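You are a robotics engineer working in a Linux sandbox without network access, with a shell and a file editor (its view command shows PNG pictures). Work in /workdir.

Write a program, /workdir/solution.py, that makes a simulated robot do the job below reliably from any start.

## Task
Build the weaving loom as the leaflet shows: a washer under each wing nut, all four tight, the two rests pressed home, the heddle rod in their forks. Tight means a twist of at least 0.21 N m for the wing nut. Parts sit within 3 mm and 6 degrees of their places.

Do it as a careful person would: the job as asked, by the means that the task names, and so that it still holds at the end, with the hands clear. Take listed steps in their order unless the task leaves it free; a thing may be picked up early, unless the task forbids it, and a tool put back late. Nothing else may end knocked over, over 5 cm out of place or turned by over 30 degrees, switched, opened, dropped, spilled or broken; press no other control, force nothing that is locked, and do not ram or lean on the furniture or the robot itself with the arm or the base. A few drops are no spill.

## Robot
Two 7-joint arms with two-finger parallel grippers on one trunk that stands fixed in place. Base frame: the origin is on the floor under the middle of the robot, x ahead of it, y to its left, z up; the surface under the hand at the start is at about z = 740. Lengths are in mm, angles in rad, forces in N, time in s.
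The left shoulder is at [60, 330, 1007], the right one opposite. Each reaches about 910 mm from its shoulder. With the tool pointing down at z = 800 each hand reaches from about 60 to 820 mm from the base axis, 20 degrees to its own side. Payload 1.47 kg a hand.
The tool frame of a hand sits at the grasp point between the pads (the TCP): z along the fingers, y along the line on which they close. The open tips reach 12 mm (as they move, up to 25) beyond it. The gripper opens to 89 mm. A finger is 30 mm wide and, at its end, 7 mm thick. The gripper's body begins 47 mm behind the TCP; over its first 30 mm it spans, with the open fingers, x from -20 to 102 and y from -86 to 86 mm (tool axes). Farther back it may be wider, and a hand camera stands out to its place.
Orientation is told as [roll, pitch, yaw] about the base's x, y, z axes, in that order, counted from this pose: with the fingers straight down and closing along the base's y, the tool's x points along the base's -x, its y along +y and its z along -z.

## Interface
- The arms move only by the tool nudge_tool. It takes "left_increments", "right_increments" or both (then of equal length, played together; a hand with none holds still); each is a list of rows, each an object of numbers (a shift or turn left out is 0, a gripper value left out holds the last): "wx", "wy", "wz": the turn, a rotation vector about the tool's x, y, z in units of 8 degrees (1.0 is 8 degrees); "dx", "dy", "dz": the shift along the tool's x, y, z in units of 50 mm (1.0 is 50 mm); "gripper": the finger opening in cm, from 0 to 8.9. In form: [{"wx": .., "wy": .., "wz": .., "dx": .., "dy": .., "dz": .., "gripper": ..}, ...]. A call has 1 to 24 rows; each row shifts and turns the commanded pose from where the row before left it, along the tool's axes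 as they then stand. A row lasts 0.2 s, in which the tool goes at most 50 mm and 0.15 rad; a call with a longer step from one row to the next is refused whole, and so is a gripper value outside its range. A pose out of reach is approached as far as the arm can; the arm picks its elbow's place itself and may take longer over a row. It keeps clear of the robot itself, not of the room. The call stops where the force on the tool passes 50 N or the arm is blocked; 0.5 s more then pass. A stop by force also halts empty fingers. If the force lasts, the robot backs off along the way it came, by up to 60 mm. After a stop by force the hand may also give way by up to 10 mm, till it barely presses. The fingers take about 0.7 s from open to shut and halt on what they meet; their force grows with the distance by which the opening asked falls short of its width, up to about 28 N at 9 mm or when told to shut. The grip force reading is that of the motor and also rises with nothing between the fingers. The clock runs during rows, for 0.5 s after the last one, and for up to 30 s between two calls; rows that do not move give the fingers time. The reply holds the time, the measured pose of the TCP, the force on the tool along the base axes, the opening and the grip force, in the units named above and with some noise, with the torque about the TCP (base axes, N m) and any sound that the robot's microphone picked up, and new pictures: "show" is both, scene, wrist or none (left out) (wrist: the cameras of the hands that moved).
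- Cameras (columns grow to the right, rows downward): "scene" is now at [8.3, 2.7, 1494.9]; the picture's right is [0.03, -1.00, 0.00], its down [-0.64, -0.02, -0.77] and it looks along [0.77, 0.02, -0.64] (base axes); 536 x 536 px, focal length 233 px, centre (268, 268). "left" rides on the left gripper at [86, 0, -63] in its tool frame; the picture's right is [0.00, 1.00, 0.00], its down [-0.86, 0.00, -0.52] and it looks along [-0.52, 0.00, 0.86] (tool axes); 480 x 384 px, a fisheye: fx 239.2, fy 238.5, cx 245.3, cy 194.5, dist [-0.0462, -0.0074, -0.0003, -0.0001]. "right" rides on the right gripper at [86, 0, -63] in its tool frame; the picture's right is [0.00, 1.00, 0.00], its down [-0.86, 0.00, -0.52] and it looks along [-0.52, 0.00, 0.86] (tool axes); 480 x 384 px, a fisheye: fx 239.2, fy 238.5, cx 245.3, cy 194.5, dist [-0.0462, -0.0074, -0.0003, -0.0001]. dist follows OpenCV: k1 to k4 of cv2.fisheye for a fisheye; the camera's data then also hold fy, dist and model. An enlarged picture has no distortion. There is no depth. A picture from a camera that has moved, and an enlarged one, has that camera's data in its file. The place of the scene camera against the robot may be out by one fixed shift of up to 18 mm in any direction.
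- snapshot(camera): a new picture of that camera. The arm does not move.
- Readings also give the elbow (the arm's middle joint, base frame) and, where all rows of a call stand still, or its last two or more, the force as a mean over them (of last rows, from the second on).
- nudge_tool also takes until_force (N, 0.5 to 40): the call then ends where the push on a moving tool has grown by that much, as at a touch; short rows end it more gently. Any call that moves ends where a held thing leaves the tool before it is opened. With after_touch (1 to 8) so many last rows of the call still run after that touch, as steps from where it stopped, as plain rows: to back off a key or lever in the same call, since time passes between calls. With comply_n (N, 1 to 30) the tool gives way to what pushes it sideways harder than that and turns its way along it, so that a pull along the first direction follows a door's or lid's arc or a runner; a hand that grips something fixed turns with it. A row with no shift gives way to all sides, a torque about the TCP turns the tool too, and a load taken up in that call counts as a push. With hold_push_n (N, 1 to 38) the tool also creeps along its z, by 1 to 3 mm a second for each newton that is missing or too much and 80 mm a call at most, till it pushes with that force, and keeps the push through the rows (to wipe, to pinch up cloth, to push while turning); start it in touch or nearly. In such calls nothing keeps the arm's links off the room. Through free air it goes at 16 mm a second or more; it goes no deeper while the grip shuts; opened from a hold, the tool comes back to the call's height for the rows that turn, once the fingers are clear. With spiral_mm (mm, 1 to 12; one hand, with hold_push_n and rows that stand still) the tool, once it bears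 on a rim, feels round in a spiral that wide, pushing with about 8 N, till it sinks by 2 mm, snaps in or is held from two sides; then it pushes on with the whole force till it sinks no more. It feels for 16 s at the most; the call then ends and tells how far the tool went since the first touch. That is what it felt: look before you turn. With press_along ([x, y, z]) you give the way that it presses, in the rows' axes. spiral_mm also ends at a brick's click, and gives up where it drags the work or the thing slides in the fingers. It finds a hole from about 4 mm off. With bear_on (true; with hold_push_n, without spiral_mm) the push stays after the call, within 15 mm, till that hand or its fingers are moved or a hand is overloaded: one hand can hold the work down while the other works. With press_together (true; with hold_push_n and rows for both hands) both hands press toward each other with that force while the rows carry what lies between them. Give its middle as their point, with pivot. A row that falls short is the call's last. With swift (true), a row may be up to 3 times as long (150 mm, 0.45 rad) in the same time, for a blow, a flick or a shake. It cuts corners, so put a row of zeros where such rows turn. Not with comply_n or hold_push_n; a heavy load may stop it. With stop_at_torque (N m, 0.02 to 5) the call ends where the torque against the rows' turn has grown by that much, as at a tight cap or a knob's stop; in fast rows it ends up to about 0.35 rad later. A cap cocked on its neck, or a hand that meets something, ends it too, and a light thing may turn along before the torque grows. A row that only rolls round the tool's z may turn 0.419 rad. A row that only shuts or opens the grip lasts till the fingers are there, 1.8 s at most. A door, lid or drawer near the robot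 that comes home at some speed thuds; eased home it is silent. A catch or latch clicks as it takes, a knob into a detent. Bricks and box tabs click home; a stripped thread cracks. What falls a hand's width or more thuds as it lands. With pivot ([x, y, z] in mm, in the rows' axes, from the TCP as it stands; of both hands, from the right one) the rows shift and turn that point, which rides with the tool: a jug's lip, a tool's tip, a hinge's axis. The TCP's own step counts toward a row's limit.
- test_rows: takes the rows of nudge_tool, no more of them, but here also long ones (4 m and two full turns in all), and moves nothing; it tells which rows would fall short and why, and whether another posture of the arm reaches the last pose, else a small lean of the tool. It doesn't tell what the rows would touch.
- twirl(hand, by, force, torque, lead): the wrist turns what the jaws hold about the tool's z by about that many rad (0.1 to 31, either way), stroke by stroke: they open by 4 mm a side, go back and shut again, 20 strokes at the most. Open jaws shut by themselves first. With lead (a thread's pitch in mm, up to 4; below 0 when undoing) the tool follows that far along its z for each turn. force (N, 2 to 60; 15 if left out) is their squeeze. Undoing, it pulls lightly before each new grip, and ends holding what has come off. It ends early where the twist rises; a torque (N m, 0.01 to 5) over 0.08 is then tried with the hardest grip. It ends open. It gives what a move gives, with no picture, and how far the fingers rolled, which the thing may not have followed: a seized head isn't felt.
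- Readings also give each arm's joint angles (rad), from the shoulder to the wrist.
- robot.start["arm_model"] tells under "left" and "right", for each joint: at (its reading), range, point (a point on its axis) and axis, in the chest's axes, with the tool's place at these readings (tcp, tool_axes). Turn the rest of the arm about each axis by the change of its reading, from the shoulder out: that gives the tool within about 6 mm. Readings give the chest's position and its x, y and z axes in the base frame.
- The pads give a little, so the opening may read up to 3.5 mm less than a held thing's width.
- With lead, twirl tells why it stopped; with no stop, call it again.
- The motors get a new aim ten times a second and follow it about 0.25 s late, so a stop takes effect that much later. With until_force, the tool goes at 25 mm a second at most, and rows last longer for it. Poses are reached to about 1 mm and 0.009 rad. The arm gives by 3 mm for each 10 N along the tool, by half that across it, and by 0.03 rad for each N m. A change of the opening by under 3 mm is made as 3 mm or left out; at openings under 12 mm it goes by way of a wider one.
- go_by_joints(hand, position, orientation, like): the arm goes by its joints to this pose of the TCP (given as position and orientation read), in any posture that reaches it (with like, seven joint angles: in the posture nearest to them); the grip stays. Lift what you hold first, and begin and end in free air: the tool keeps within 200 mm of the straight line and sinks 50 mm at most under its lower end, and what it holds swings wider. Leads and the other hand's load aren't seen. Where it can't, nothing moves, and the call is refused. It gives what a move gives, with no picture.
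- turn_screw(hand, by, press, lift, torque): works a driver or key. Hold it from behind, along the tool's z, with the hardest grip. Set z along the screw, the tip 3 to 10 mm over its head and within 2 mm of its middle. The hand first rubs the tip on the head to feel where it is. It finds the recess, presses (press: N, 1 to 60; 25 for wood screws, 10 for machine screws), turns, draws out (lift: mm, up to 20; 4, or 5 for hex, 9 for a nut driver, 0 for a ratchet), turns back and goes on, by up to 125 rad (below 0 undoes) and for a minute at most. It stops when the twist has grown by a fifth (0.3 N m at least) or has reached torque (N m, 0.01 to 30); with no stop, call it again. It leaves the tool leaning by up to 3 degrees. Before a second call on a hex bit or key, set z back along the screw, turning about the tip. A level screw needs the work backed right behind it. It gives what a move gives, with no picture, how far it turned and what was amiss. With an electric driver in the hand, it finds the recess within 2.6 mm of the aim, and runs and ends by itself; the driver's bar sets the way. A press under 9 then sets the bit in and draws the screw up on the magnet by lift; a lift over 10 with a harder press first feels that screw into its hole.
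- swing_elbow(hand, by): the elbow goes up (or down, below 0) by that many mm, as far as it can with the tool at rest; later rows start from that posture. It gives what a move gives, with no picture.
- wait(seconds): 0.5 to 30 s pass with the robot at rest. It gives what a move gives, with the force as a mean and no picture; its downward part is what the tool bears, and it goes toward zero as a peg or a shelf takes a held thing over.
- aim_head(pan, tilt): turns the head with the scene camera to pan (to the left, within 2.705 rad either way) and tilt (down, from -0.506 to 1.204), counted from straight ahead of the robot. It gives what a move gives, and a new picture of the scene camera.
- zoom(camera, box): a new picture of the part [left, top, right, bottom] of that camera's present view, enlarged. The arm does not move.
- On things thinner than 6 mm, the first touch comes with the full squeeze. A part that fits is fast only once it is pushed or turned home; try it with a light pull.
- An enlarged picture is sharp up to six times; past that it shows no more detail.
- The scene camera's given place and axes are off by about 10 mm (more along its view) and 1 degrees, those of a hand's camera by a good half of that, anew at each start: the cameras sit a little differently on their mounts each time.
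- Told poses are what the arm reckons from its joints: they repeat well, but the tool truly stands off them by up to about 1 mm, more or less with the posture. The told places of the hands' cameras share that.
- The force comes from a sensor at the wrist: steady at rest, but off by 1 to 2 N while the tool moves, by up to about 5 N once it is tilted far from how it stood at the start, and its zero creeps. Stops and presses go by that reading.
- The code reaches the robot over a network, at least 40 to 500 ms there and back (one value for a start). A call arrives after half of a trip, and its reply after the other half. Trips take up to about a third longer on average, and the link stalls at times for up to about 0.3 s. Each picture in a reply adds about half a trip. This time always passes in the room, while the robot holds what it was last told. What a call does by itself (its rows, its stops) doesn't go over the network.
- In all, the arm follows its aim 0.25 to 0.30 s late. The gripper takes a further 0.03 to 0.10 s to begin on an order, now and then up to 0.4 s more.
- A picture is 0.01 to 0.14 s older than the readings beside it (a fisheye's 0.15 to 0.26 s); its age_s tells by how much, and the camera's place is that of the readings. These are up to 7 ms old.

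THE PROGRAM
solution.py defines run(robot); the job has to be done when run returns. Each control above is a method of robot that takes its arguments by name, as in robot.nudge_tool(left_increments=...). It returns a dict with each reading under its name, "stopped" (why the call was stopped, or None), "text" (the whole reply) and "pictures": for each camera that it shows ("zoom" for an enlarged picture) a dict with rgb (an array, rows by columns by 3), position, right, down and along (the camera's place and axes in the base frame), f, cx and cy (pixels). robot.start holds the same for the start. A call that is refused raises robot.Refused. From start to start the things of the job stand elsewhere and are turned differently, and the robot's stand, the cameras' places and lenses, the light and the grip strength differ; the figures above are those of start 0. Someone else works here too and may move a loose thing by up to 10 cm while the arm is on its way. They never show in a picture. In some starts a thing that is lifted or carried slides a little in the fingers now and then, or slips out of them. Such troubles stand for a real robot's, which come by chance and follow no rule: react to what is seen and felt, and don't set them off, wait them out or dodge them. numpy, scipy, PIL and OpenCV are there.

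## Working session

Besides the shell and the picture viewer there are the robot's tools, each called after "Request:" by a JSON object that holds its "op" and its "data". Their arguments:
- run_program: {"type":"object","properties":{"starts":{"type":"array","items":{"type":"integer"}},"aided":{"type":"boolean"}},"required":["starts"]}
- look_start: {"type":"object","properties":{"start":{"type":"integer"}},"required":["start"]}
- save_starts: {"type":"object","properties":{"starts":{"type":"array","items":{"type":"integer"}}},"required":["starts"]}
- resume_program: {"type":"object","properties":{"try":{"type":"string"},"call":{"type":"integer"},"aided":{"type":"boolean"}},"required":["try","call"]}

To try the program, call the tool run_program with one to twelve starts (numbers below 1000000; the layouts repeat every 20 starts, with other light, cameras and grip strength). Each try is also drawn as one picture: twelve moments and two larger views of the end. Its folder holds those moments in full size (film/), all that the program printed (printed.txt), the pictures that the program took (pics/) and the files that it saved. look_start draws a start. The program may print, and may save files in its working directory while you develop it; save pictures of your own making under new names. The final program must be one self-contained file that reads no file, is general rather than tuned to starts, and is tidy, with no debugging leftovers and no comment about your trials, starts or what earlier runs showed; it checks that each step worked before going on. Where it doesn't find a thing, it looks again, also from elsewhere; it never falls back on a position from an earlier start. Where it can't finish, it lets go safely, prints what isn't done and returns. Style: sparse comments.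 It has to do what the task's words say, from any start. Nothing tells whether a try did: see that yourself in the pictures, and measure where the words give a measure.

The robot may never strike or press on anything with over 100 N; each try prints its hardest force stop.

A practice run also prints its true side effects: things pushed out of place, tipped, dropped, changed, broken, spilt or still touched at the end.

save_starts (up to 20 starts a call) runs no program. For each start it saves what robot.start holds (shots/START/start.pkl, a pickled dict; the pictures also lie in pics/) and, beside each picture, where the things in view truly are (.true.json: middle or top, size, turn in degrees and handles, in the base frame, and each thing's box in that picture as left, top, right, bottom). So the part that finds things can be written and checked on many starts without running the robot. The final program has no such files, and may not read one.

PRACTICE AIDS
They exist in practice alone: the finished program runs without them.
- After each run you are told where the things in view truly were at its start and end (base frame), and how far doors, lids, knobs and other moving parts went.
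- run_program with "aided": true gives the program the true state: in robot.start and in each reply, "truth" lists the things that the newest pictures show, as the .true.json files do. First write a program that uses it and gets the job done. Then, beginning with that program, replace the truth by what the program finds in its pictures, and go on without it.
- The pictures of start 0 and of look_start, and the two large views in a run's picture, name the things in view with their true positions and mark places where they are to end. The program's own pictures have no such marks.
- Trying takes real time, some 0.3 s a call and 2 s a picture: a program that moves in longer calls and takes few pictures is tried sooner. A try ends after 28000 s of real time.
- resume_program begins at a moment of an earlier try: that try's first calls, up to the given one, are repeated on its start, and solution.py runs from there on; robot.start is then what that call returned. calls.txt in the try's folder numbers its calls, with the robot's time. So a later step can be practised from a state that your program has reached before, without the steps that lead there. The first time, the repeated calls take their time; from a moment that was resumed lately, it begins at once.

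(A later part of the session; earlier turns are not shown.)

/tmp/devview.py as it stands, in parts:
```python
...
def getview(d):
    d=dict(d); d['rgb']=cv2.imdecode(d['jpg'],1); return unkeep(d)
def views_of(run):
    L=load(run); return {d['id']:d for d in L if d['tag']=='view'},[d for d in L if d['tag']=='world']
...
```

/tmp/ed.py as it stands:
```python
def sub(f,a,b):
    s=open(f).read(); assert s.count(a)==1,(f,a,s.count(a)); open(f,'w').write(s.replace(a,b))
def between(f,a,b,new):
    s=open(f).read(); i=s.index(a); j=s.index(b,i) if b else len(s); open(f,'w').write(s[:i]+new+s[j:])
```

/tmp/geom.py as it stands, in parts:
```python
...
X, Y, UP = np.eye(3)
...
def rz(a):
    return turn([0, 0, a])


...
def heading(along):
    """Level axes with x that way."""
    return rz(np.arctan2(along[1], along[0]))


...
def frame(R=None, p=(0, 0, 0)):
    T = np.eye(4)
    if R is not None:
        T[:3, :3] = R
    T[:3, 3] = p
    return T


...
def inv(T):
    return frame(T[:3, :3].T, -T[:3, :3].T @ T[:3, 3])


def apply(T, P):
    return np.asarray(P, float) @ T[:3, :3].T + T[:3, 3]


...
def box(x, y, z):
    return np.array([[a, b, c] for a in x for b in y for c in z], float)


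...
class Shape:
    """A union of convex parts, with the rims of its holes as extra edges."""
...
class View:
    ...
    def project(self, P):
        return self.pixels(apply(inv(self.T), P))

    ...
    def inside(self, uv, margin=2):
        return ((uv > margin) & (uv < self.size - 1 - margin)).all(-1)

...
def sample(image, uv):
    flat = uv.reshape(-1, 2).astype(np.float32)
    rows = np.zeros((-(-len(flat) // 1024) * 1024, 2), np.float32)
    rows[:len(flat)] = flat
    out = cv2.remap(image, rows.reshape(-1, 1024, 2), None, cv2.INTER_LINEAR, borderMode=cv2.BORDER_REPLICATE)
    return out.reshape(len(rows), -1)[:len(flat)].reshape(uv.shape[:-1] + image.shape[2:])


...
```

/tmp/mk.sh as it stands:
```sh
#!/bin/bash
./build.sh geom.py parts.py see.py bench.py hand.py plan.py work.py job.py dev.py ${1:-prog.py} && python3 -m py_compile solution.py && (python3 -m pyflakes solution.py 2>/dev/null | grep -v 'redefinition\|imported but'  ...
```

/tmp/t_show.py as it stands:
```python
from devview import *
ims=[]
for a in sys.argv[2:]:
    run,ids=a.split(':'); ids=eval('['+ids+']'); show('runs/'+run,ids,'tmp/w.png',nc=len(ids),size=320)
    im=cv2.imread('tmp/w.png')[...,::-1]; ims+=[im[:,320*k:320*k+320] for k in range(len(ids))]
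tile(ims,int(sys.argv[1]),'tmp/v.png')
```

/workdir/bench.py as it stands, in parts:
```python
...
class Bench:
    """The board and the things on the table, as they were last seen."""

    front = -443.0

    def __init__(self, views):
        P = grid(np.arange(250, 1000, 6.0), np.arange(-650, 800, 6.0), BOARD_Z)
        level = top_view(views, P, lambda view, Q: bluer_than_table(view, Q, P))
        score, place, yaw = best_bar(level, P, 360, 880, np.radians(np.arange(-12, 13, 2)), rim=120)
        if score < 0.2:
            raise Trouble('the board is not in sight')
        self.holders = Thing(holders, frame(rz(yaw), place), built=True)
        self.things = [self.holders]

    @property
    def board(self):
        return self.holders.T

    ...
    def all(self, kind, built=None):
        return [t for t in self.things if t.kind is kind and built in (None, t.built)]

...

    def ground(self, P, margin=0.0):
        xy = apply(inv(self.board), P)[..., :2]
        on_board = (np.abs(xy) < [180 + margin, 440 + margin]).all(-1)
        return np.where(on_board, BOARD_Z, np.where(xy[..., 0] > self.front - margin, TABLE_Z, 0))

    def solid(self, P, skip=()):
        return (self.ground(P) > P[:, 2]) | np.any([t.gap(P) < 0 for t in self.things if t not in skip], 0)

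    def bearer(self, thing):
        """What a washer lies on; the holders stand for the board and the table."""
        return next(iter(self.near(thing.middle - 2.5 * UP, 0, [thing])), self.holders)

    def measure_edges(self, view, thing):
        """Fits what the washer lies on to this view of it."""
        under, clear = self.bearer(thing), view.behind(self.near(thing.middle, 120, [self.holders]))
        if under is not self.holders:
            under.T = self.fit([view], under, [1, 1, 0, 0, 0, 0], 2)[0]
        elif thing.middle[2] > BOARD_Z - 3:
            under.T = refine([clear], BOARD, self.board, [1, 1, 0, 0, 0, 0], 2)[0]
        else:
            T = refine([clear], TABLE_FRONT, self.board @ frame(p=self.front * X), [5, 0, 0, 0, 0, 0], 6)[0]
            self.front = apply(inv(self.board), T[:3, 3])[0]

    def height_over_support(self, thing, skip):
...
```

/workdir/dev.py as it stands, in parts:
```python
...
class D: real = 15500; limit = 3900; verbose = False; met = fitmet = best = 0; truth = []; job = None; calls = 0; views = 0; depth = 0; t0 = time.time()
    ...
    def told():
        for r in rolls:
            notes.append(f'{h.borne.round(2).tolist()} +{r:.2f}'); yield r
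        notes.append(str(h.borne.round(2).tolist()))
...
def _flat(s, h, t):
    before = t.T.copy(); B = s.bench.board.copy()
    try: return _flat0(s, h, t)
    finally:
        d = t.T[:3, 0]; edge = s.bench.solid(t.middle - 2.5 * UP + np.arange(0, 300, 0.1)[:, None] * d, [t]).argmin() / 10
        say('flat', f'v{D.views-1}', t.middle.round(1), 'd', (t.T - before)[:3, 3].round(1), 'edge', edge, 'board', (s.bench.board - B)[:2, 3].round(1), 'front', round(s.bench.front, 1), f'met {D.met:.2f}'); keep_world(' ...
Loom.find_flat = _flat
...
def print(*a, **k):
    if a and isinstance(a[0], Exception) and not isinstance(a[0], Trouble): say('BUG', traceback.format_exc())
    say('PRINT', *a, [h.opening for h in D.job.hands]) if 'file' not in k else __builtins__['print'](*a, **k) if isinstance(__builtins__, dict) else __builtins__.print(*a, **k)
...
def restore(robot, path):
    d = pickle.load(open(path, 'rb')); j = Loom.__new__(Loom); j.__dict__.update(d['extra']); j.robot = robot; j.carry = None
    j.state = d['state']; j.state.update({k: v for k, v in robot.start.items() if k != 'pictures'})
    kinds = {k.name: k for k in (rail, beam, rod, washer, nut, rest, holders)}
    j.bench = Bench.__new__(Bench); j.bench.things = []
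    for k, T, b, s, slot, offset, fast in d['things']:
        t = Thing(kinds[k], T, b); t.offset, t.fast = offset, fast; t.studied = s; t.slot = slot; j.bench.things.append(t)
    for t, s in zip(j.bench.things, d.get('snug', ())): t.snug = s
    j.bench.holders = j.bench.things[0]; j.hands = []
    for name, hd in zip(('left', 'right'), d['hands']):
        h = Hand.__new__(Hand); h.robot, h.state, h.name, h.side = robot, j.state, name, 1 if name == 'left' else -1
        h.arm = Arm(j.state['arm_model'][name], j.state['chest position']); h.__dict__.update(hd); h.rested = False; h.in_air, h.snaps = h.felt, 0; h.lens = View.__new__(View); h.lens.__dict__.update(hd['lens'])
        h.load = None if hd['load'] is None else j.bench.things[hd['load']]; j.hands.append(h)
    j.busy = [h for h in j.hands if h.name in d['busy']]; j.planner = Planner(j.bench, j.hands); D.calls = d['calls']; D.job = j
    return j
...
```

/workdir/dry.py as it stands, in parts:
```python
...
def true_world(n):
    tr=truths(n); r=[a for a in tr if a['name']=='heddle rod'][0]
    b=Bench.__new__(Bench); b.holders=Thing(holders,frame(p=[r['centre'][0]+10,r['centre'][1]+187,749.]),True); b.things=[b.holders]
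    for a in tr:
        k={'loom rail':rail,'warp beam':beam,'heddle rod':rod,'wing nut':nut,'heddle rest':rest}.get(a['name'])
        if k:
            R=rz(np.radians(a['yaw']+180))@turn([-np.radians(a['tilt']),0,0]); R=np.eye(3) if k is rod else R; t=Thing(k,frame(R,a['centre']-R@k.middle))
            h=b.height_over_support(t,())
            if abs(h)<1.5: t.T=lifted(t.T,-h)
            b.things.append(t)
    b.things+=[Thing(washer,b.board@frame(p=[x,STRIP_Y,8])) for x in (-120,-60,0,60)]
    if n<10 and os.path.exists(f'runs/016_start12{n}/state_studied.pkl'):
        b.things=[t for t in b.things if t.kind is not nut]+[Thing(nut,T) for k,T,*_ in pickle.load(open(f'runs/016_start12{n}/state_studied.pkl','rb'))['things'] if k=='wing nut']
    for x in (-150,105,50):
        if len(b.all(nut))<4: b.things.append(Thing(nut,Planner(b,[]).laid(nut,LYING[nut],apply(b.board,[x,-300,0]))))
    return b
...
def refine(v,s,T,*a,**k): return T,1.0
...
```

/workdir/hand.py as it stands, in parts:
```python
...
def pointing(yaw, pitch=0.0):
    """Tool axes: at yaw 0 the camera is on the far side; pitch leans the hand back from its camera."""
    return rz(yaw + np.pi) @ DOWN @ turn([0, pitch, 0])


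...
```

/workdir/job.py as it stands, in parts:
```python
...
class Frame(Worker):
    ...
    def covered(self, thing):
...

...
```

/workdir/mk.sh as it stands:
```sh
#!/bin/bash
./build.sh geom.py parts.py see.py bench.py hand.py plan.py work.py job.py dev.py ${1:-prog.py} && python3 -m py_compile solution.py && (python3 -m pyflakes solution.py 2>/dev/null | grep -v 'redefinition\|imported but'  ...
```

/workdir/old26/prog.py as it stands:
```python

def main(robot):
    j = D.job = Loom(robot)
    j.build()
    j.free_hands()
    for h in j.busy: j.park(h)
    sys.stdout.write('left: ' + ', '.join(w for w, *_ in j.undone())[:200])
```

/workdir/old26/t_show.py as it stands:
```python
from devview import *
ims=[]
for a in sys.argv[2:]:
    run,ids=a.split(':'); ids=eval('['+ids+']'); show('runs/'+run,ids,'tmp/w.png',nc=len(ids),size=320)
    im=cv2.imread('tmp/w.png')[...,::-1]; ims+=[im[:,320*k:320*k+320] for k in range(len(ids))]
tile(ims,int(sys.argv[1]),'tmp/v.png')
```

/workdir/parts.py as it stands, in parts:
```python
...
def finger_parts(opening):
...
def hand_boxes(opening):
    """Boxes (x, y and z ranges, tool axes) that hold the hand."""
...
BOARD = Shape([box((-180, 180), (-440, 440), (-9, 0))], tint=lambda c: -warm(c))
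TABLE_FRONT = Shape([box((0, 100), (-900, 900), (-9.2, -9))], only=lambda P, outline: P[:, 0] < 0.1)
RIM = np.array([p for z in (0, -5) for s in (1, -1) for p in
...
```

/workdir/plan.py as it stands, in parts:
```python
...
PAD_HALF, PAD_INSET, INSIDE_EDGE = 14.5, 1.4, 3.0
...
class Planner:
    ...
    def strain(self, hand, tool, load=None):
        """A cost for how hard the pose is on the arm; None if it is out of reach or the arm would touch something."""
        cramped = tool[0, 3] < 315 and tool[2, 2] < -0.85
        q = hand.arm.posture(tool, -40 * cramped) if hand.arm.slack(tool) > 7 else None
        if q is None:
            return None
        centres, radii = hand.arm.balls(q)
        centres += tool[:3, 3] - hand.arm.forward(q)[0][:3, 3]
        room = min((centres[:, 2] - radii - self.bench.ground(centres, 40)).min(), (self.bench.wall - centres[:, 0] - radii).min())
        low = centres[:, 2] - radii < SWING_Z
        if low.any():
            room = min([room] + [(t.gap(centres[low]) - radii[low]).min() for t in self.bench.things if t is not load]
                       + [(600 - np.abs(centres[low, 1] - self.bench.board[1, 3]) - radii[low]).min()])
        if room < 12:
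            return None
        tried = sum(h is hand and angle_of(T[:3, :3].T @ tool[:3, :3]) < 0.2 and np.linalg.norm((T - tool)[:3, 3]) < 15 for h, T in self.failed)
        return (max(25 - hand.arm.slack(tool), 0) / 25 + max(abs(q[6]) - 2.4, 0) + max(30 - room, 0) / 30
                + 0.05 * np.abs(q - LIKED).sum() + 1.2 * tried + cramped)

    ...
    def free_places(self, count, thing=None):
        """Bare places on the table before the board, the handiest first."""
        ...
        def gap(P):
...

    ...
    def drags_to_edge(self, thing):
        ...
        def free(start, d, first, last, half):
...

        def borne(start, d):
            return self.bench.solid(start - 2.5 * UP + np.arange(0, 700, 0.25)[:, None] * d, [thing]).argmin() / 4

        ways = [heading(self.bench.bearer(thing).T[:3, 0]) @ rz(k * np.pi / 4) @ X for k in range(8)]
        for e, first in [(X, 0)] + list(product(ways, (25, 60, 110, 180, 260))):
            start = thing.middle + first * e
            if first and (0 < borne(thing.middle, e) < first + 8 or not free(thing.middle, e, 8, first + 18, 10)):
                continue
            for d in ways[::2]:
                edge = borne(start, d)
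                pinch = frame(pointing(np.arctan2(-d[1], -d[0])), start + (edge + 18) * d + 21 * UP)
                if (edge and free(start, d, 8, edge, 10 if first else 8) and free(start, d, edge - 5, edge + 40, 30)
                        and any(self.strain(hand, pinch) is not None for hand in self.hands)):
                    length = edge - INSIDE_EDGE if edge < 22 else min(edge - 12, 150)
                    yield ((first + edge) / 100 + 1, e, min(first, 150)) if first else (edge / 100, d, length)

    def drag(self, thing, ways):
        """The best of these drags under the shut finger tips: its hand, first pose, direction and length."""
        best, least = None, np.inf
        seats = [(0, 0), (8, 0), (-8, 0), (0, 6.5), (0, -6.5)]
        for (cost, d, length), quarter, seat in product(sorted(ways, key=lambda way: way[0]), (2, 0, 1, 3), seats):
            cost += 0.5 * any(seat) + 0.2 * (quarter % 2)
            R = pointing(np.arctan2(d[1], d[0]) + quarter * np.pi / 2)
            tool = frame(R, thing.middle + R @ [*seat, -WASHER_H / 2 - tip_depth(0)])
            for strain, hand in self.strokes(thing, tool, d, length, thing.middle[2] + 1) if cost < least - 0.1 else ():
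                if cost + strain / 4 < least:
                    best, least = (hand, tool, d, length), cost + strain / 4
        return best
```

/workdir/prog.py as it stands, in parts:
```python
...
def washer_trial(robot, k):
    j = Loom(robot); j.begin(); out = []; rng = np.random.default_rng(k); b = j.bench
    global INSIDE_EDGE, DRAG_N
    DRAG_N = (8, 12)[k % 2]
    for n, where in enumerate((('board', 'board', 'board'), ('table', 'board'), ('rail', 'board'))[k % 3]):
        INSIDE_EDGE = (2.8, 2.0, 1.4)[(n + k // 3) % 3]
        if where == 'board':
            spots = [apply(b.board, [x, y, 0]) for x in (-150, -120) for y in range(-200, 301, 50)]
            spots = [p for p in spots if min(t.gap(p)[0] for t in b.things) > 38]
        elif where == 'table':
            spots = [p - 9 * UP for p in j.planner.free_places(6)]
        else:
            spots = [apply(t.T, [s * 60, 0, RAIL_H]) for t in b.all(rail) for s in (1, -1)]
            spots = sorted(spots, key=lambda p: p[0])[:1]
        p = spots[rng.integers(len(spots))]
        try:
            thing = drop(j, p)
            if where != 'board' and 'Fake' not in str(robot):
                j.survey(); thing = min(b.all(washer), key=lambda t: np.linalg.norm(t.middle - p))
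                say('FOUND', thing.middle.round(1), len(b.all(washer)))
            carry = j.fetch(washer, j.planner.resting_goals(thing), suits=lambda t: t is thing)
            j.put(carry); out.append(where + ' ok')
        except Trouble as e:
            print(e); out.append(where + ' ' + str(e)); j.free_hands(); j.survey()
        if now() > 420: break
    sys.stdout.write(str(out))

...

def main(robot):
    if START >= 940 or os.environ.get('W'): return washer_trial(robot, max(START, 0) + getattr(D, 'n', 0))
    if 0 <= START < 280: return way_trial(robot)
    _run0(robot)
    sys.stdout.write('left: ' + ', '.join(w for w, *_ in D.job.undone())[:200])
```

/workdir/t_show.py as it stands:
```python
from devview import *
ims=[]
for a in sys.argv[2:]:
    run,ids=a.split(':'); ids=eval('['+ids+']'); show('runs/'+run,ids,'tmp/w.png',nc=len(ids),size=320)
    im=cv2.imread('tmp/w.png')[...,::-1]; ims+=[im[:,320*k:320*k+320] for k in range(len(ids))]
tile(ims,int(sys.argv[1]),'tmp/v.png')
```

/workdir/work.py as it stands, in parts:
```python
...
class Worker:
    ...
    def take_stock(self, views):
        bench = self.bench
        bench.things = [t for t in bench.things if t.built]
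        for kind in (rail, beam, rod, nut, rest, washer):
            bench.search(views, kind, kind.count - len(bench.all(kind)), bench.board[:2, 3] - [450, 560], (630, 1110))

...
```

View /workdir/tmp/v.png

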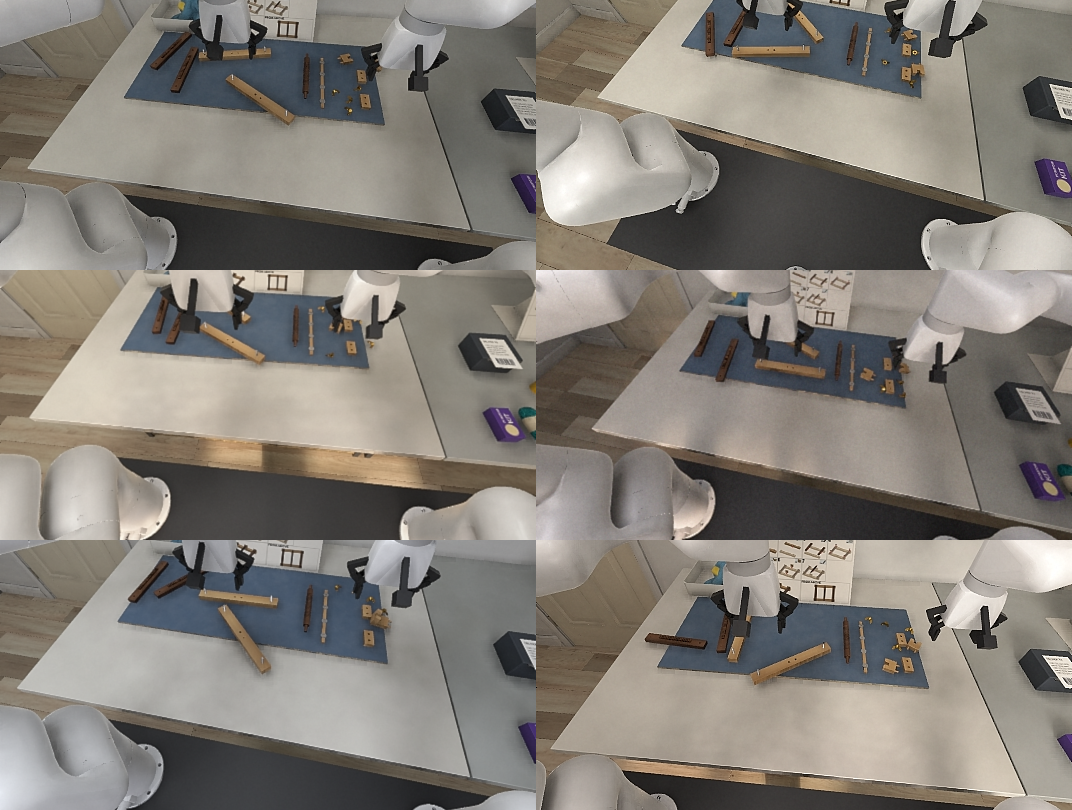

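```bash
cd /workdir; cat > t_tab.py <<'EOF'
from devview import *
for s in (261,263,266,268,274,278):
    V,W=views_of(f'runs/029_start{s}'); w=[x for x in W if x['why']=='stock'][0]; B=w['world'][0][1]; out=[]
    for i in range(6,28):
        v=getview(V[i]); fix=w['fix'][V[i]['hand']][0]; v.T=v.told@fix
        for x in range(-400,1,100):
            P=apply(B,np.c_[np.full(200,x),np.arange(550,650,0.5),np.full(200,-9)]); uv=v.project(P)
            if v.inside(uv).all() and not covered(v,[(Shape(finger_parts(89)+[box(*b) for b in hand_boxes(89)[[0,2,7,10]]]),V[i]['tool'])],uv,5).any():
                g=sample(v.smooth,uv); k=np.argmax(np.linalg.norm(g[4:]-g[:-4],axis=1)); out.append((x,float(550+(k+2)*0.5)))
    print(s,B[:2,3].round(),sorted(out))
EOF
python3 t_tab.py; python3 t_show.py 3 029_start261:10,13,16
```

```text
261 [639. 172.] [(-300, 596.5), (-200, 596.0), (-200, 596.0), (-100, 595.5), (0, 595.0), (0, 595.0)]
263 [690. 170.] [(-400, 588.5), (-400, 593.5), (-300, 582.0), (-300, 583.5), (-300, 597.0), (-200, 597.0), (-200, 597.0), (-100, 597.5), (0, 597.5), (0, 597.5)]
266 [640.  70.] [(-400, 593.5), (-400, 619.0), (-300, 598.5), (-200, 598.5), (-100, 599.0), (0, 598.5), (0, 598.5)]
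268 [639.  19.] [(-400, 579.0), (-300, 577.0), (-300, 598.5), (-200, 598.0), (-200, 598.0), (-100, 597.5), (0, 597.0), (0, 597.0)]
274 [638. -29.] [(-400, 612.5), (-300, 597.5), (-200, 597.5), (-200, 597.5), (-100, 597.5), (0, 597.0), (0, 597.0)]
278 [690. 119.] [(-400, 593.5), (-400, 598.0), (-300, 598.5), (-200, 599.0), (-200, 599.5), (-100, 600.0), (0, 600.0), (0, 600.5)]
```

View /workdir/tmp/v.png

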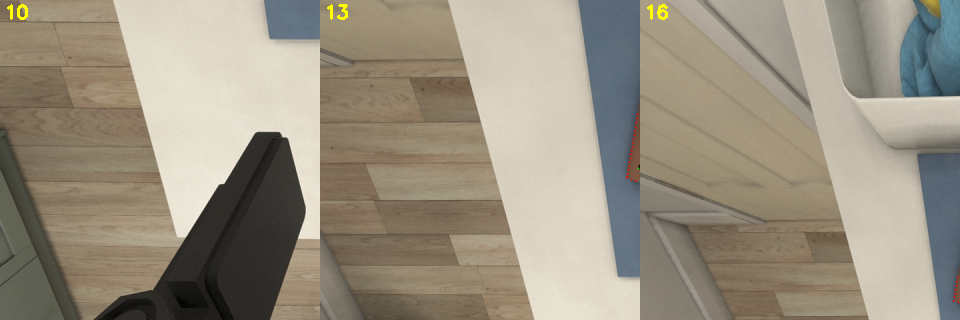

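```bash
cd /workdir; cat > tmp/e4.py <<'EOF'
import sys; sys.path.insert(0,'.')
from ed import *
sub('parts.py','TABLE_FRONT = Shape([box((0, 100), (-900, 900), (-9.2, -9))], only=lambda P, outline: P[:, 0] < 0.1)','TABLE_SIDE = Shape([box((-440, 180), (-100, 0), (-9.2, -9))], only=lambda P, outline: P[:, 1] > -0.1)')
sub('bench.py','''
    front = -443.0
''','')
sub('bench.py','''        self.things = [self.holders]
''','''        self.things = [self.holders]
        self.brink = 599.0
''')
sub('bench.py','xy[..., 0] > self.front - margin','xy[..., 1] < self.brink + margin')
sub('bench.py','''            T = refine([clear], TABLE_FRONT, self.board @ frame(p=self.front * X), [5, 0, 0, 0, 0, 0], 6)[0]
            self.front = apply(inv(self.board), T[:3, 3])[0]
''','''            T = refine([clear], TABLE_SIDE, self.board @ frame(p=self.brink * Y), [0, 5, 0, 0, 0, 0], 6)[0]
            self.brink = apply(inv(self.board), T[:3, 3])[1]
''')
sub('bench.py','''    def ground(self, P, margin=0.0):
''','''    def ground(self, P, margin=0.0):
        """The height of the board, the table or, beyond the table's left edge, the floor."""
''')
sub('work.py','bench.board[:2, 3] - [450, 560], (630, 1110))','bench.board[:2, 3] - [420, 560], (600, 1170))')
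sub('plan.py','(600 - np.abs(centres[low, 1] - self.bench.board[1, 3]) - radii[low])','(600 + centres[low, 1] - self.bench.board[1, 3] - radii[low])')
between('plan.py','        def borne(start, d):','    def drag(self','''        def borne(start, d):
            return steps[self.bench.solid(start - 2.5 * UP + steps[:, None] * d, [thing]).argmin()]

        steps = np.r_[np.arange(0, 30, 0.2), np.arange(30, 1200, 3)]
        ways = [heading(self.bench.bearer(thing).T[:3, 0]) @ rz(k * np.pi / 4) @ X for k in range(8)]
        for e, first in [(X, 0)] + list(product(ways, (25, 60, 110, 180))):
            start = thing.middle + first * e
            if first and (start[0] < 340 or 0 < borne(thing.middle, e) < first + 8 or not free(thing.middle, e, 8, first + 18, 10)):
                continue
            for d in ways[::2]:
                edge = borne(start, d)
                pinch = frame(pointing(np.arctan2(-d[1], -d[0])), start + (edge + 18) * d + 21 * UP)
                if (edge and free(start, d, 8, edge, 10 if first else 8) and free(start, d, edge - 5, edge + 40, 30)
                        and any(self.strain(hand, pinch) is not None for hand in self.hands)):
                    length = edge - INSIDE_EDGE if edge < 22 else min(edge - 12, 200)
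                    yield ((first + edge) / 100 + 1, e, first) if first else (edge / 100, d, length)

''')
sub('dev.py',"'front', round(s.bench.front, 1)","'brink', round(s.bench.brink, 1)")
sub('dev.py',"j.bench = Bench.__new__(Bench); j.bench.things = []","j.bench = Bench.__new__(Bench); j.bench.things = []; j.bench.brink = 599.")
sub('dry.py',"b=Bench.__new__(Bench);","b=Bench.__new__(Bench); b.brink=599.;")
sub('devview.py',"b=Bench.__new__(Bench);","b=Bench.__new__(Bench); b.brink=599.;")
sub('prog.py',"spots = [p - 9 * UP for p in j.planner.free_places(6)]","spots = [apply(b.board, [x, y, -9]) for x in (-230, -270) for y in (150, 250, 350)]; spots = [p for p in spots if min(t.gap(p)[0] for t in b.things) > 38]")
EOF
python3 tmp/e4.py; ./mk.sh; W=1 python3 dry.py "[1,4,7,10]"; for n in 1 4 7 10; do echo; grep -E 'FLAT|flat|rub|PRINT|clasp' tmp/dry/$n.log | sed 's/\[0.0, 0.0.*//' | cut -c1-170 | head -12; done
```

```text
['table ok', 'board ok']
1: t 243 cpu 7 jumps 11 clasp:4['table ok', 'board ok']
4: t 253 cpu 7 jumps 12 clasp:4['table ok', 'board ok']
7: t 271 cpu 6 jumps 17 clasp:4['table ok', 'board ok']
10: t 251 cpu 7 jumps 11 clasp:4
  13.1 #0 clasp <[518. -75. 757.] left c0.3 w18+14 p0/r0->p0 [409. 520. 746.]>
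  33.4 #0 FLAT [409. 520. 740.]
  38.5 #0 flat [409.  520.  740.8]
  75.2 #0  rub l [409.  520.  763.8] [  0. 200.   0.] 
  79.0 #0  flat [409.  720.  740.8]
  97.8 #0  rub l [409.  720.  763.8] [ 0. 39.  0.] 
 101.6 #0  flat [409.  759.  740.8]
 117.6 #0  rub l [409.  759.  763.8] [0.  7.2 0. ] 
 121.4 #0  flat [409.  766.2 740.8]
 123.4 #0 clasp <[409. 766. 741.] left c1.6 w16+16 p0/r0->p0 [519. -75. 757.]>
 150.1 #0 clasp <[519. -75. 757.] left c0.4 w18+14 p-0/r0->p-0 [489. 370. 755.]>
 169.7 #0 FLAT [489. 370. 749.]

  12.8 #0 clasp <[518. -75. 757.] left c0.3 w18+14 p0/r0->p0 [369. 420. 746.]>
  33.1 #0 FLAT [369. 420. 740.]
  38.9 #0 flat [369.  420.  740.8]
  74.2 #0  rub l [369.  420.  763.8] [  0. 200.   0.] 
  78.0 #0  flat [369.  620.  740.8]
 103.4 #0  rub l [369.  620.  763.8] [  0. 138.   0.] 
 107.2 #0  flat [369.  758.  740.8]
 125.2 #0  rub l [369.  758.  763.8] [0. 9. 0.] 
 129.0 #0  flat [369.  767.  740.8]
 131.0 #0 clasp <[369. 767. 741.] left c1.7 w16+16 p0/r0->p0 [519. -75. 757.]>
 158.1 #0 clasp <[519. -75. 757.] left c0.4 w18+14 p0/r0->p0 [519. 370. 755.]>
 177.6 #0 FLAT [519. 370. 749.]

  13.1 #0 clasp <[518. -75. 757.] left c0.3 w18+14 p0/r0->p0 [369. 520. 746.]>
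  34.9 #0 FLAT [369. 520. 740.]
  40.1 #0 flat [369.  520.  740.8]
  76.0 #0  rub l [369.  520.1 763.8] [  0. 200.   0.] 
  79.8 #0  flat [369.  720.  740.8]
  98.4 #0  rub l [369.  720.  763.8] [ 0. 39.  0.] 
 102.2 #0  flat [369.  759.  740.8]
 118.0 #0  rub l [369.  759.  763.8] [0.  8.6 0. ] 
 121.8 #0  flat [369.  767.6 740.8]
 127.4 #0 clasp <[369. 768. 741.] left c1.7 w16+16 p0/r0->p0 [519. -75. 757.]>
 154.5 #0 clasp <[519. -75. 757.] left c0.4 w18+14 p0/r0->p0 [519. 120. 755.]>
 173.9 #0 FLAT [519. 120. 749.]

  13.0 #0 clasp <[568. -75. 757.] left c0.2 w18+14 p0/r0->p0 [419. 420. 746.]>
  33.4 #0 FLAT [419. 420. 740.]
  38.6 #0 flat [419.  420.  740.8]
  73.6 #0  rub l [419.  420.  763.8] [  0. 200.   0.] 
  77.4 #0  flat [419.  620.  740.8]
 103.0 #0  rub l [419.  620.  763.8] [  0. 138.   0.] 
 106.8 #0  flat [419.  758.  740.8]
 121.4 #0  rub l [419.  758.  763.8] [0.  8.2 0. ] 
 125.2 #0  flat [419.  766.2 740.8]
 127.2 #0 clasp <[419. 766. 741.] left c1.6 w16+16 p0/r0->p0 [569. -75. 757.]>
 153.9 #0 clasp <[569. -75. 757.] left c0.4 w18+14 p0/r0->p-0 [569.  70. 755.]>
 173.1 #0 FLAT [569.  70. 749.]
```

```bash
cd /workdir; sed -i 's/if now() > 420: break/if now() > 260: break/' prog.py; sed -i 's/^def main(robot):/def main(robot):\n    D.limit = 430/' prog.py; ./mk.sh
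```

```text
(no output)
```

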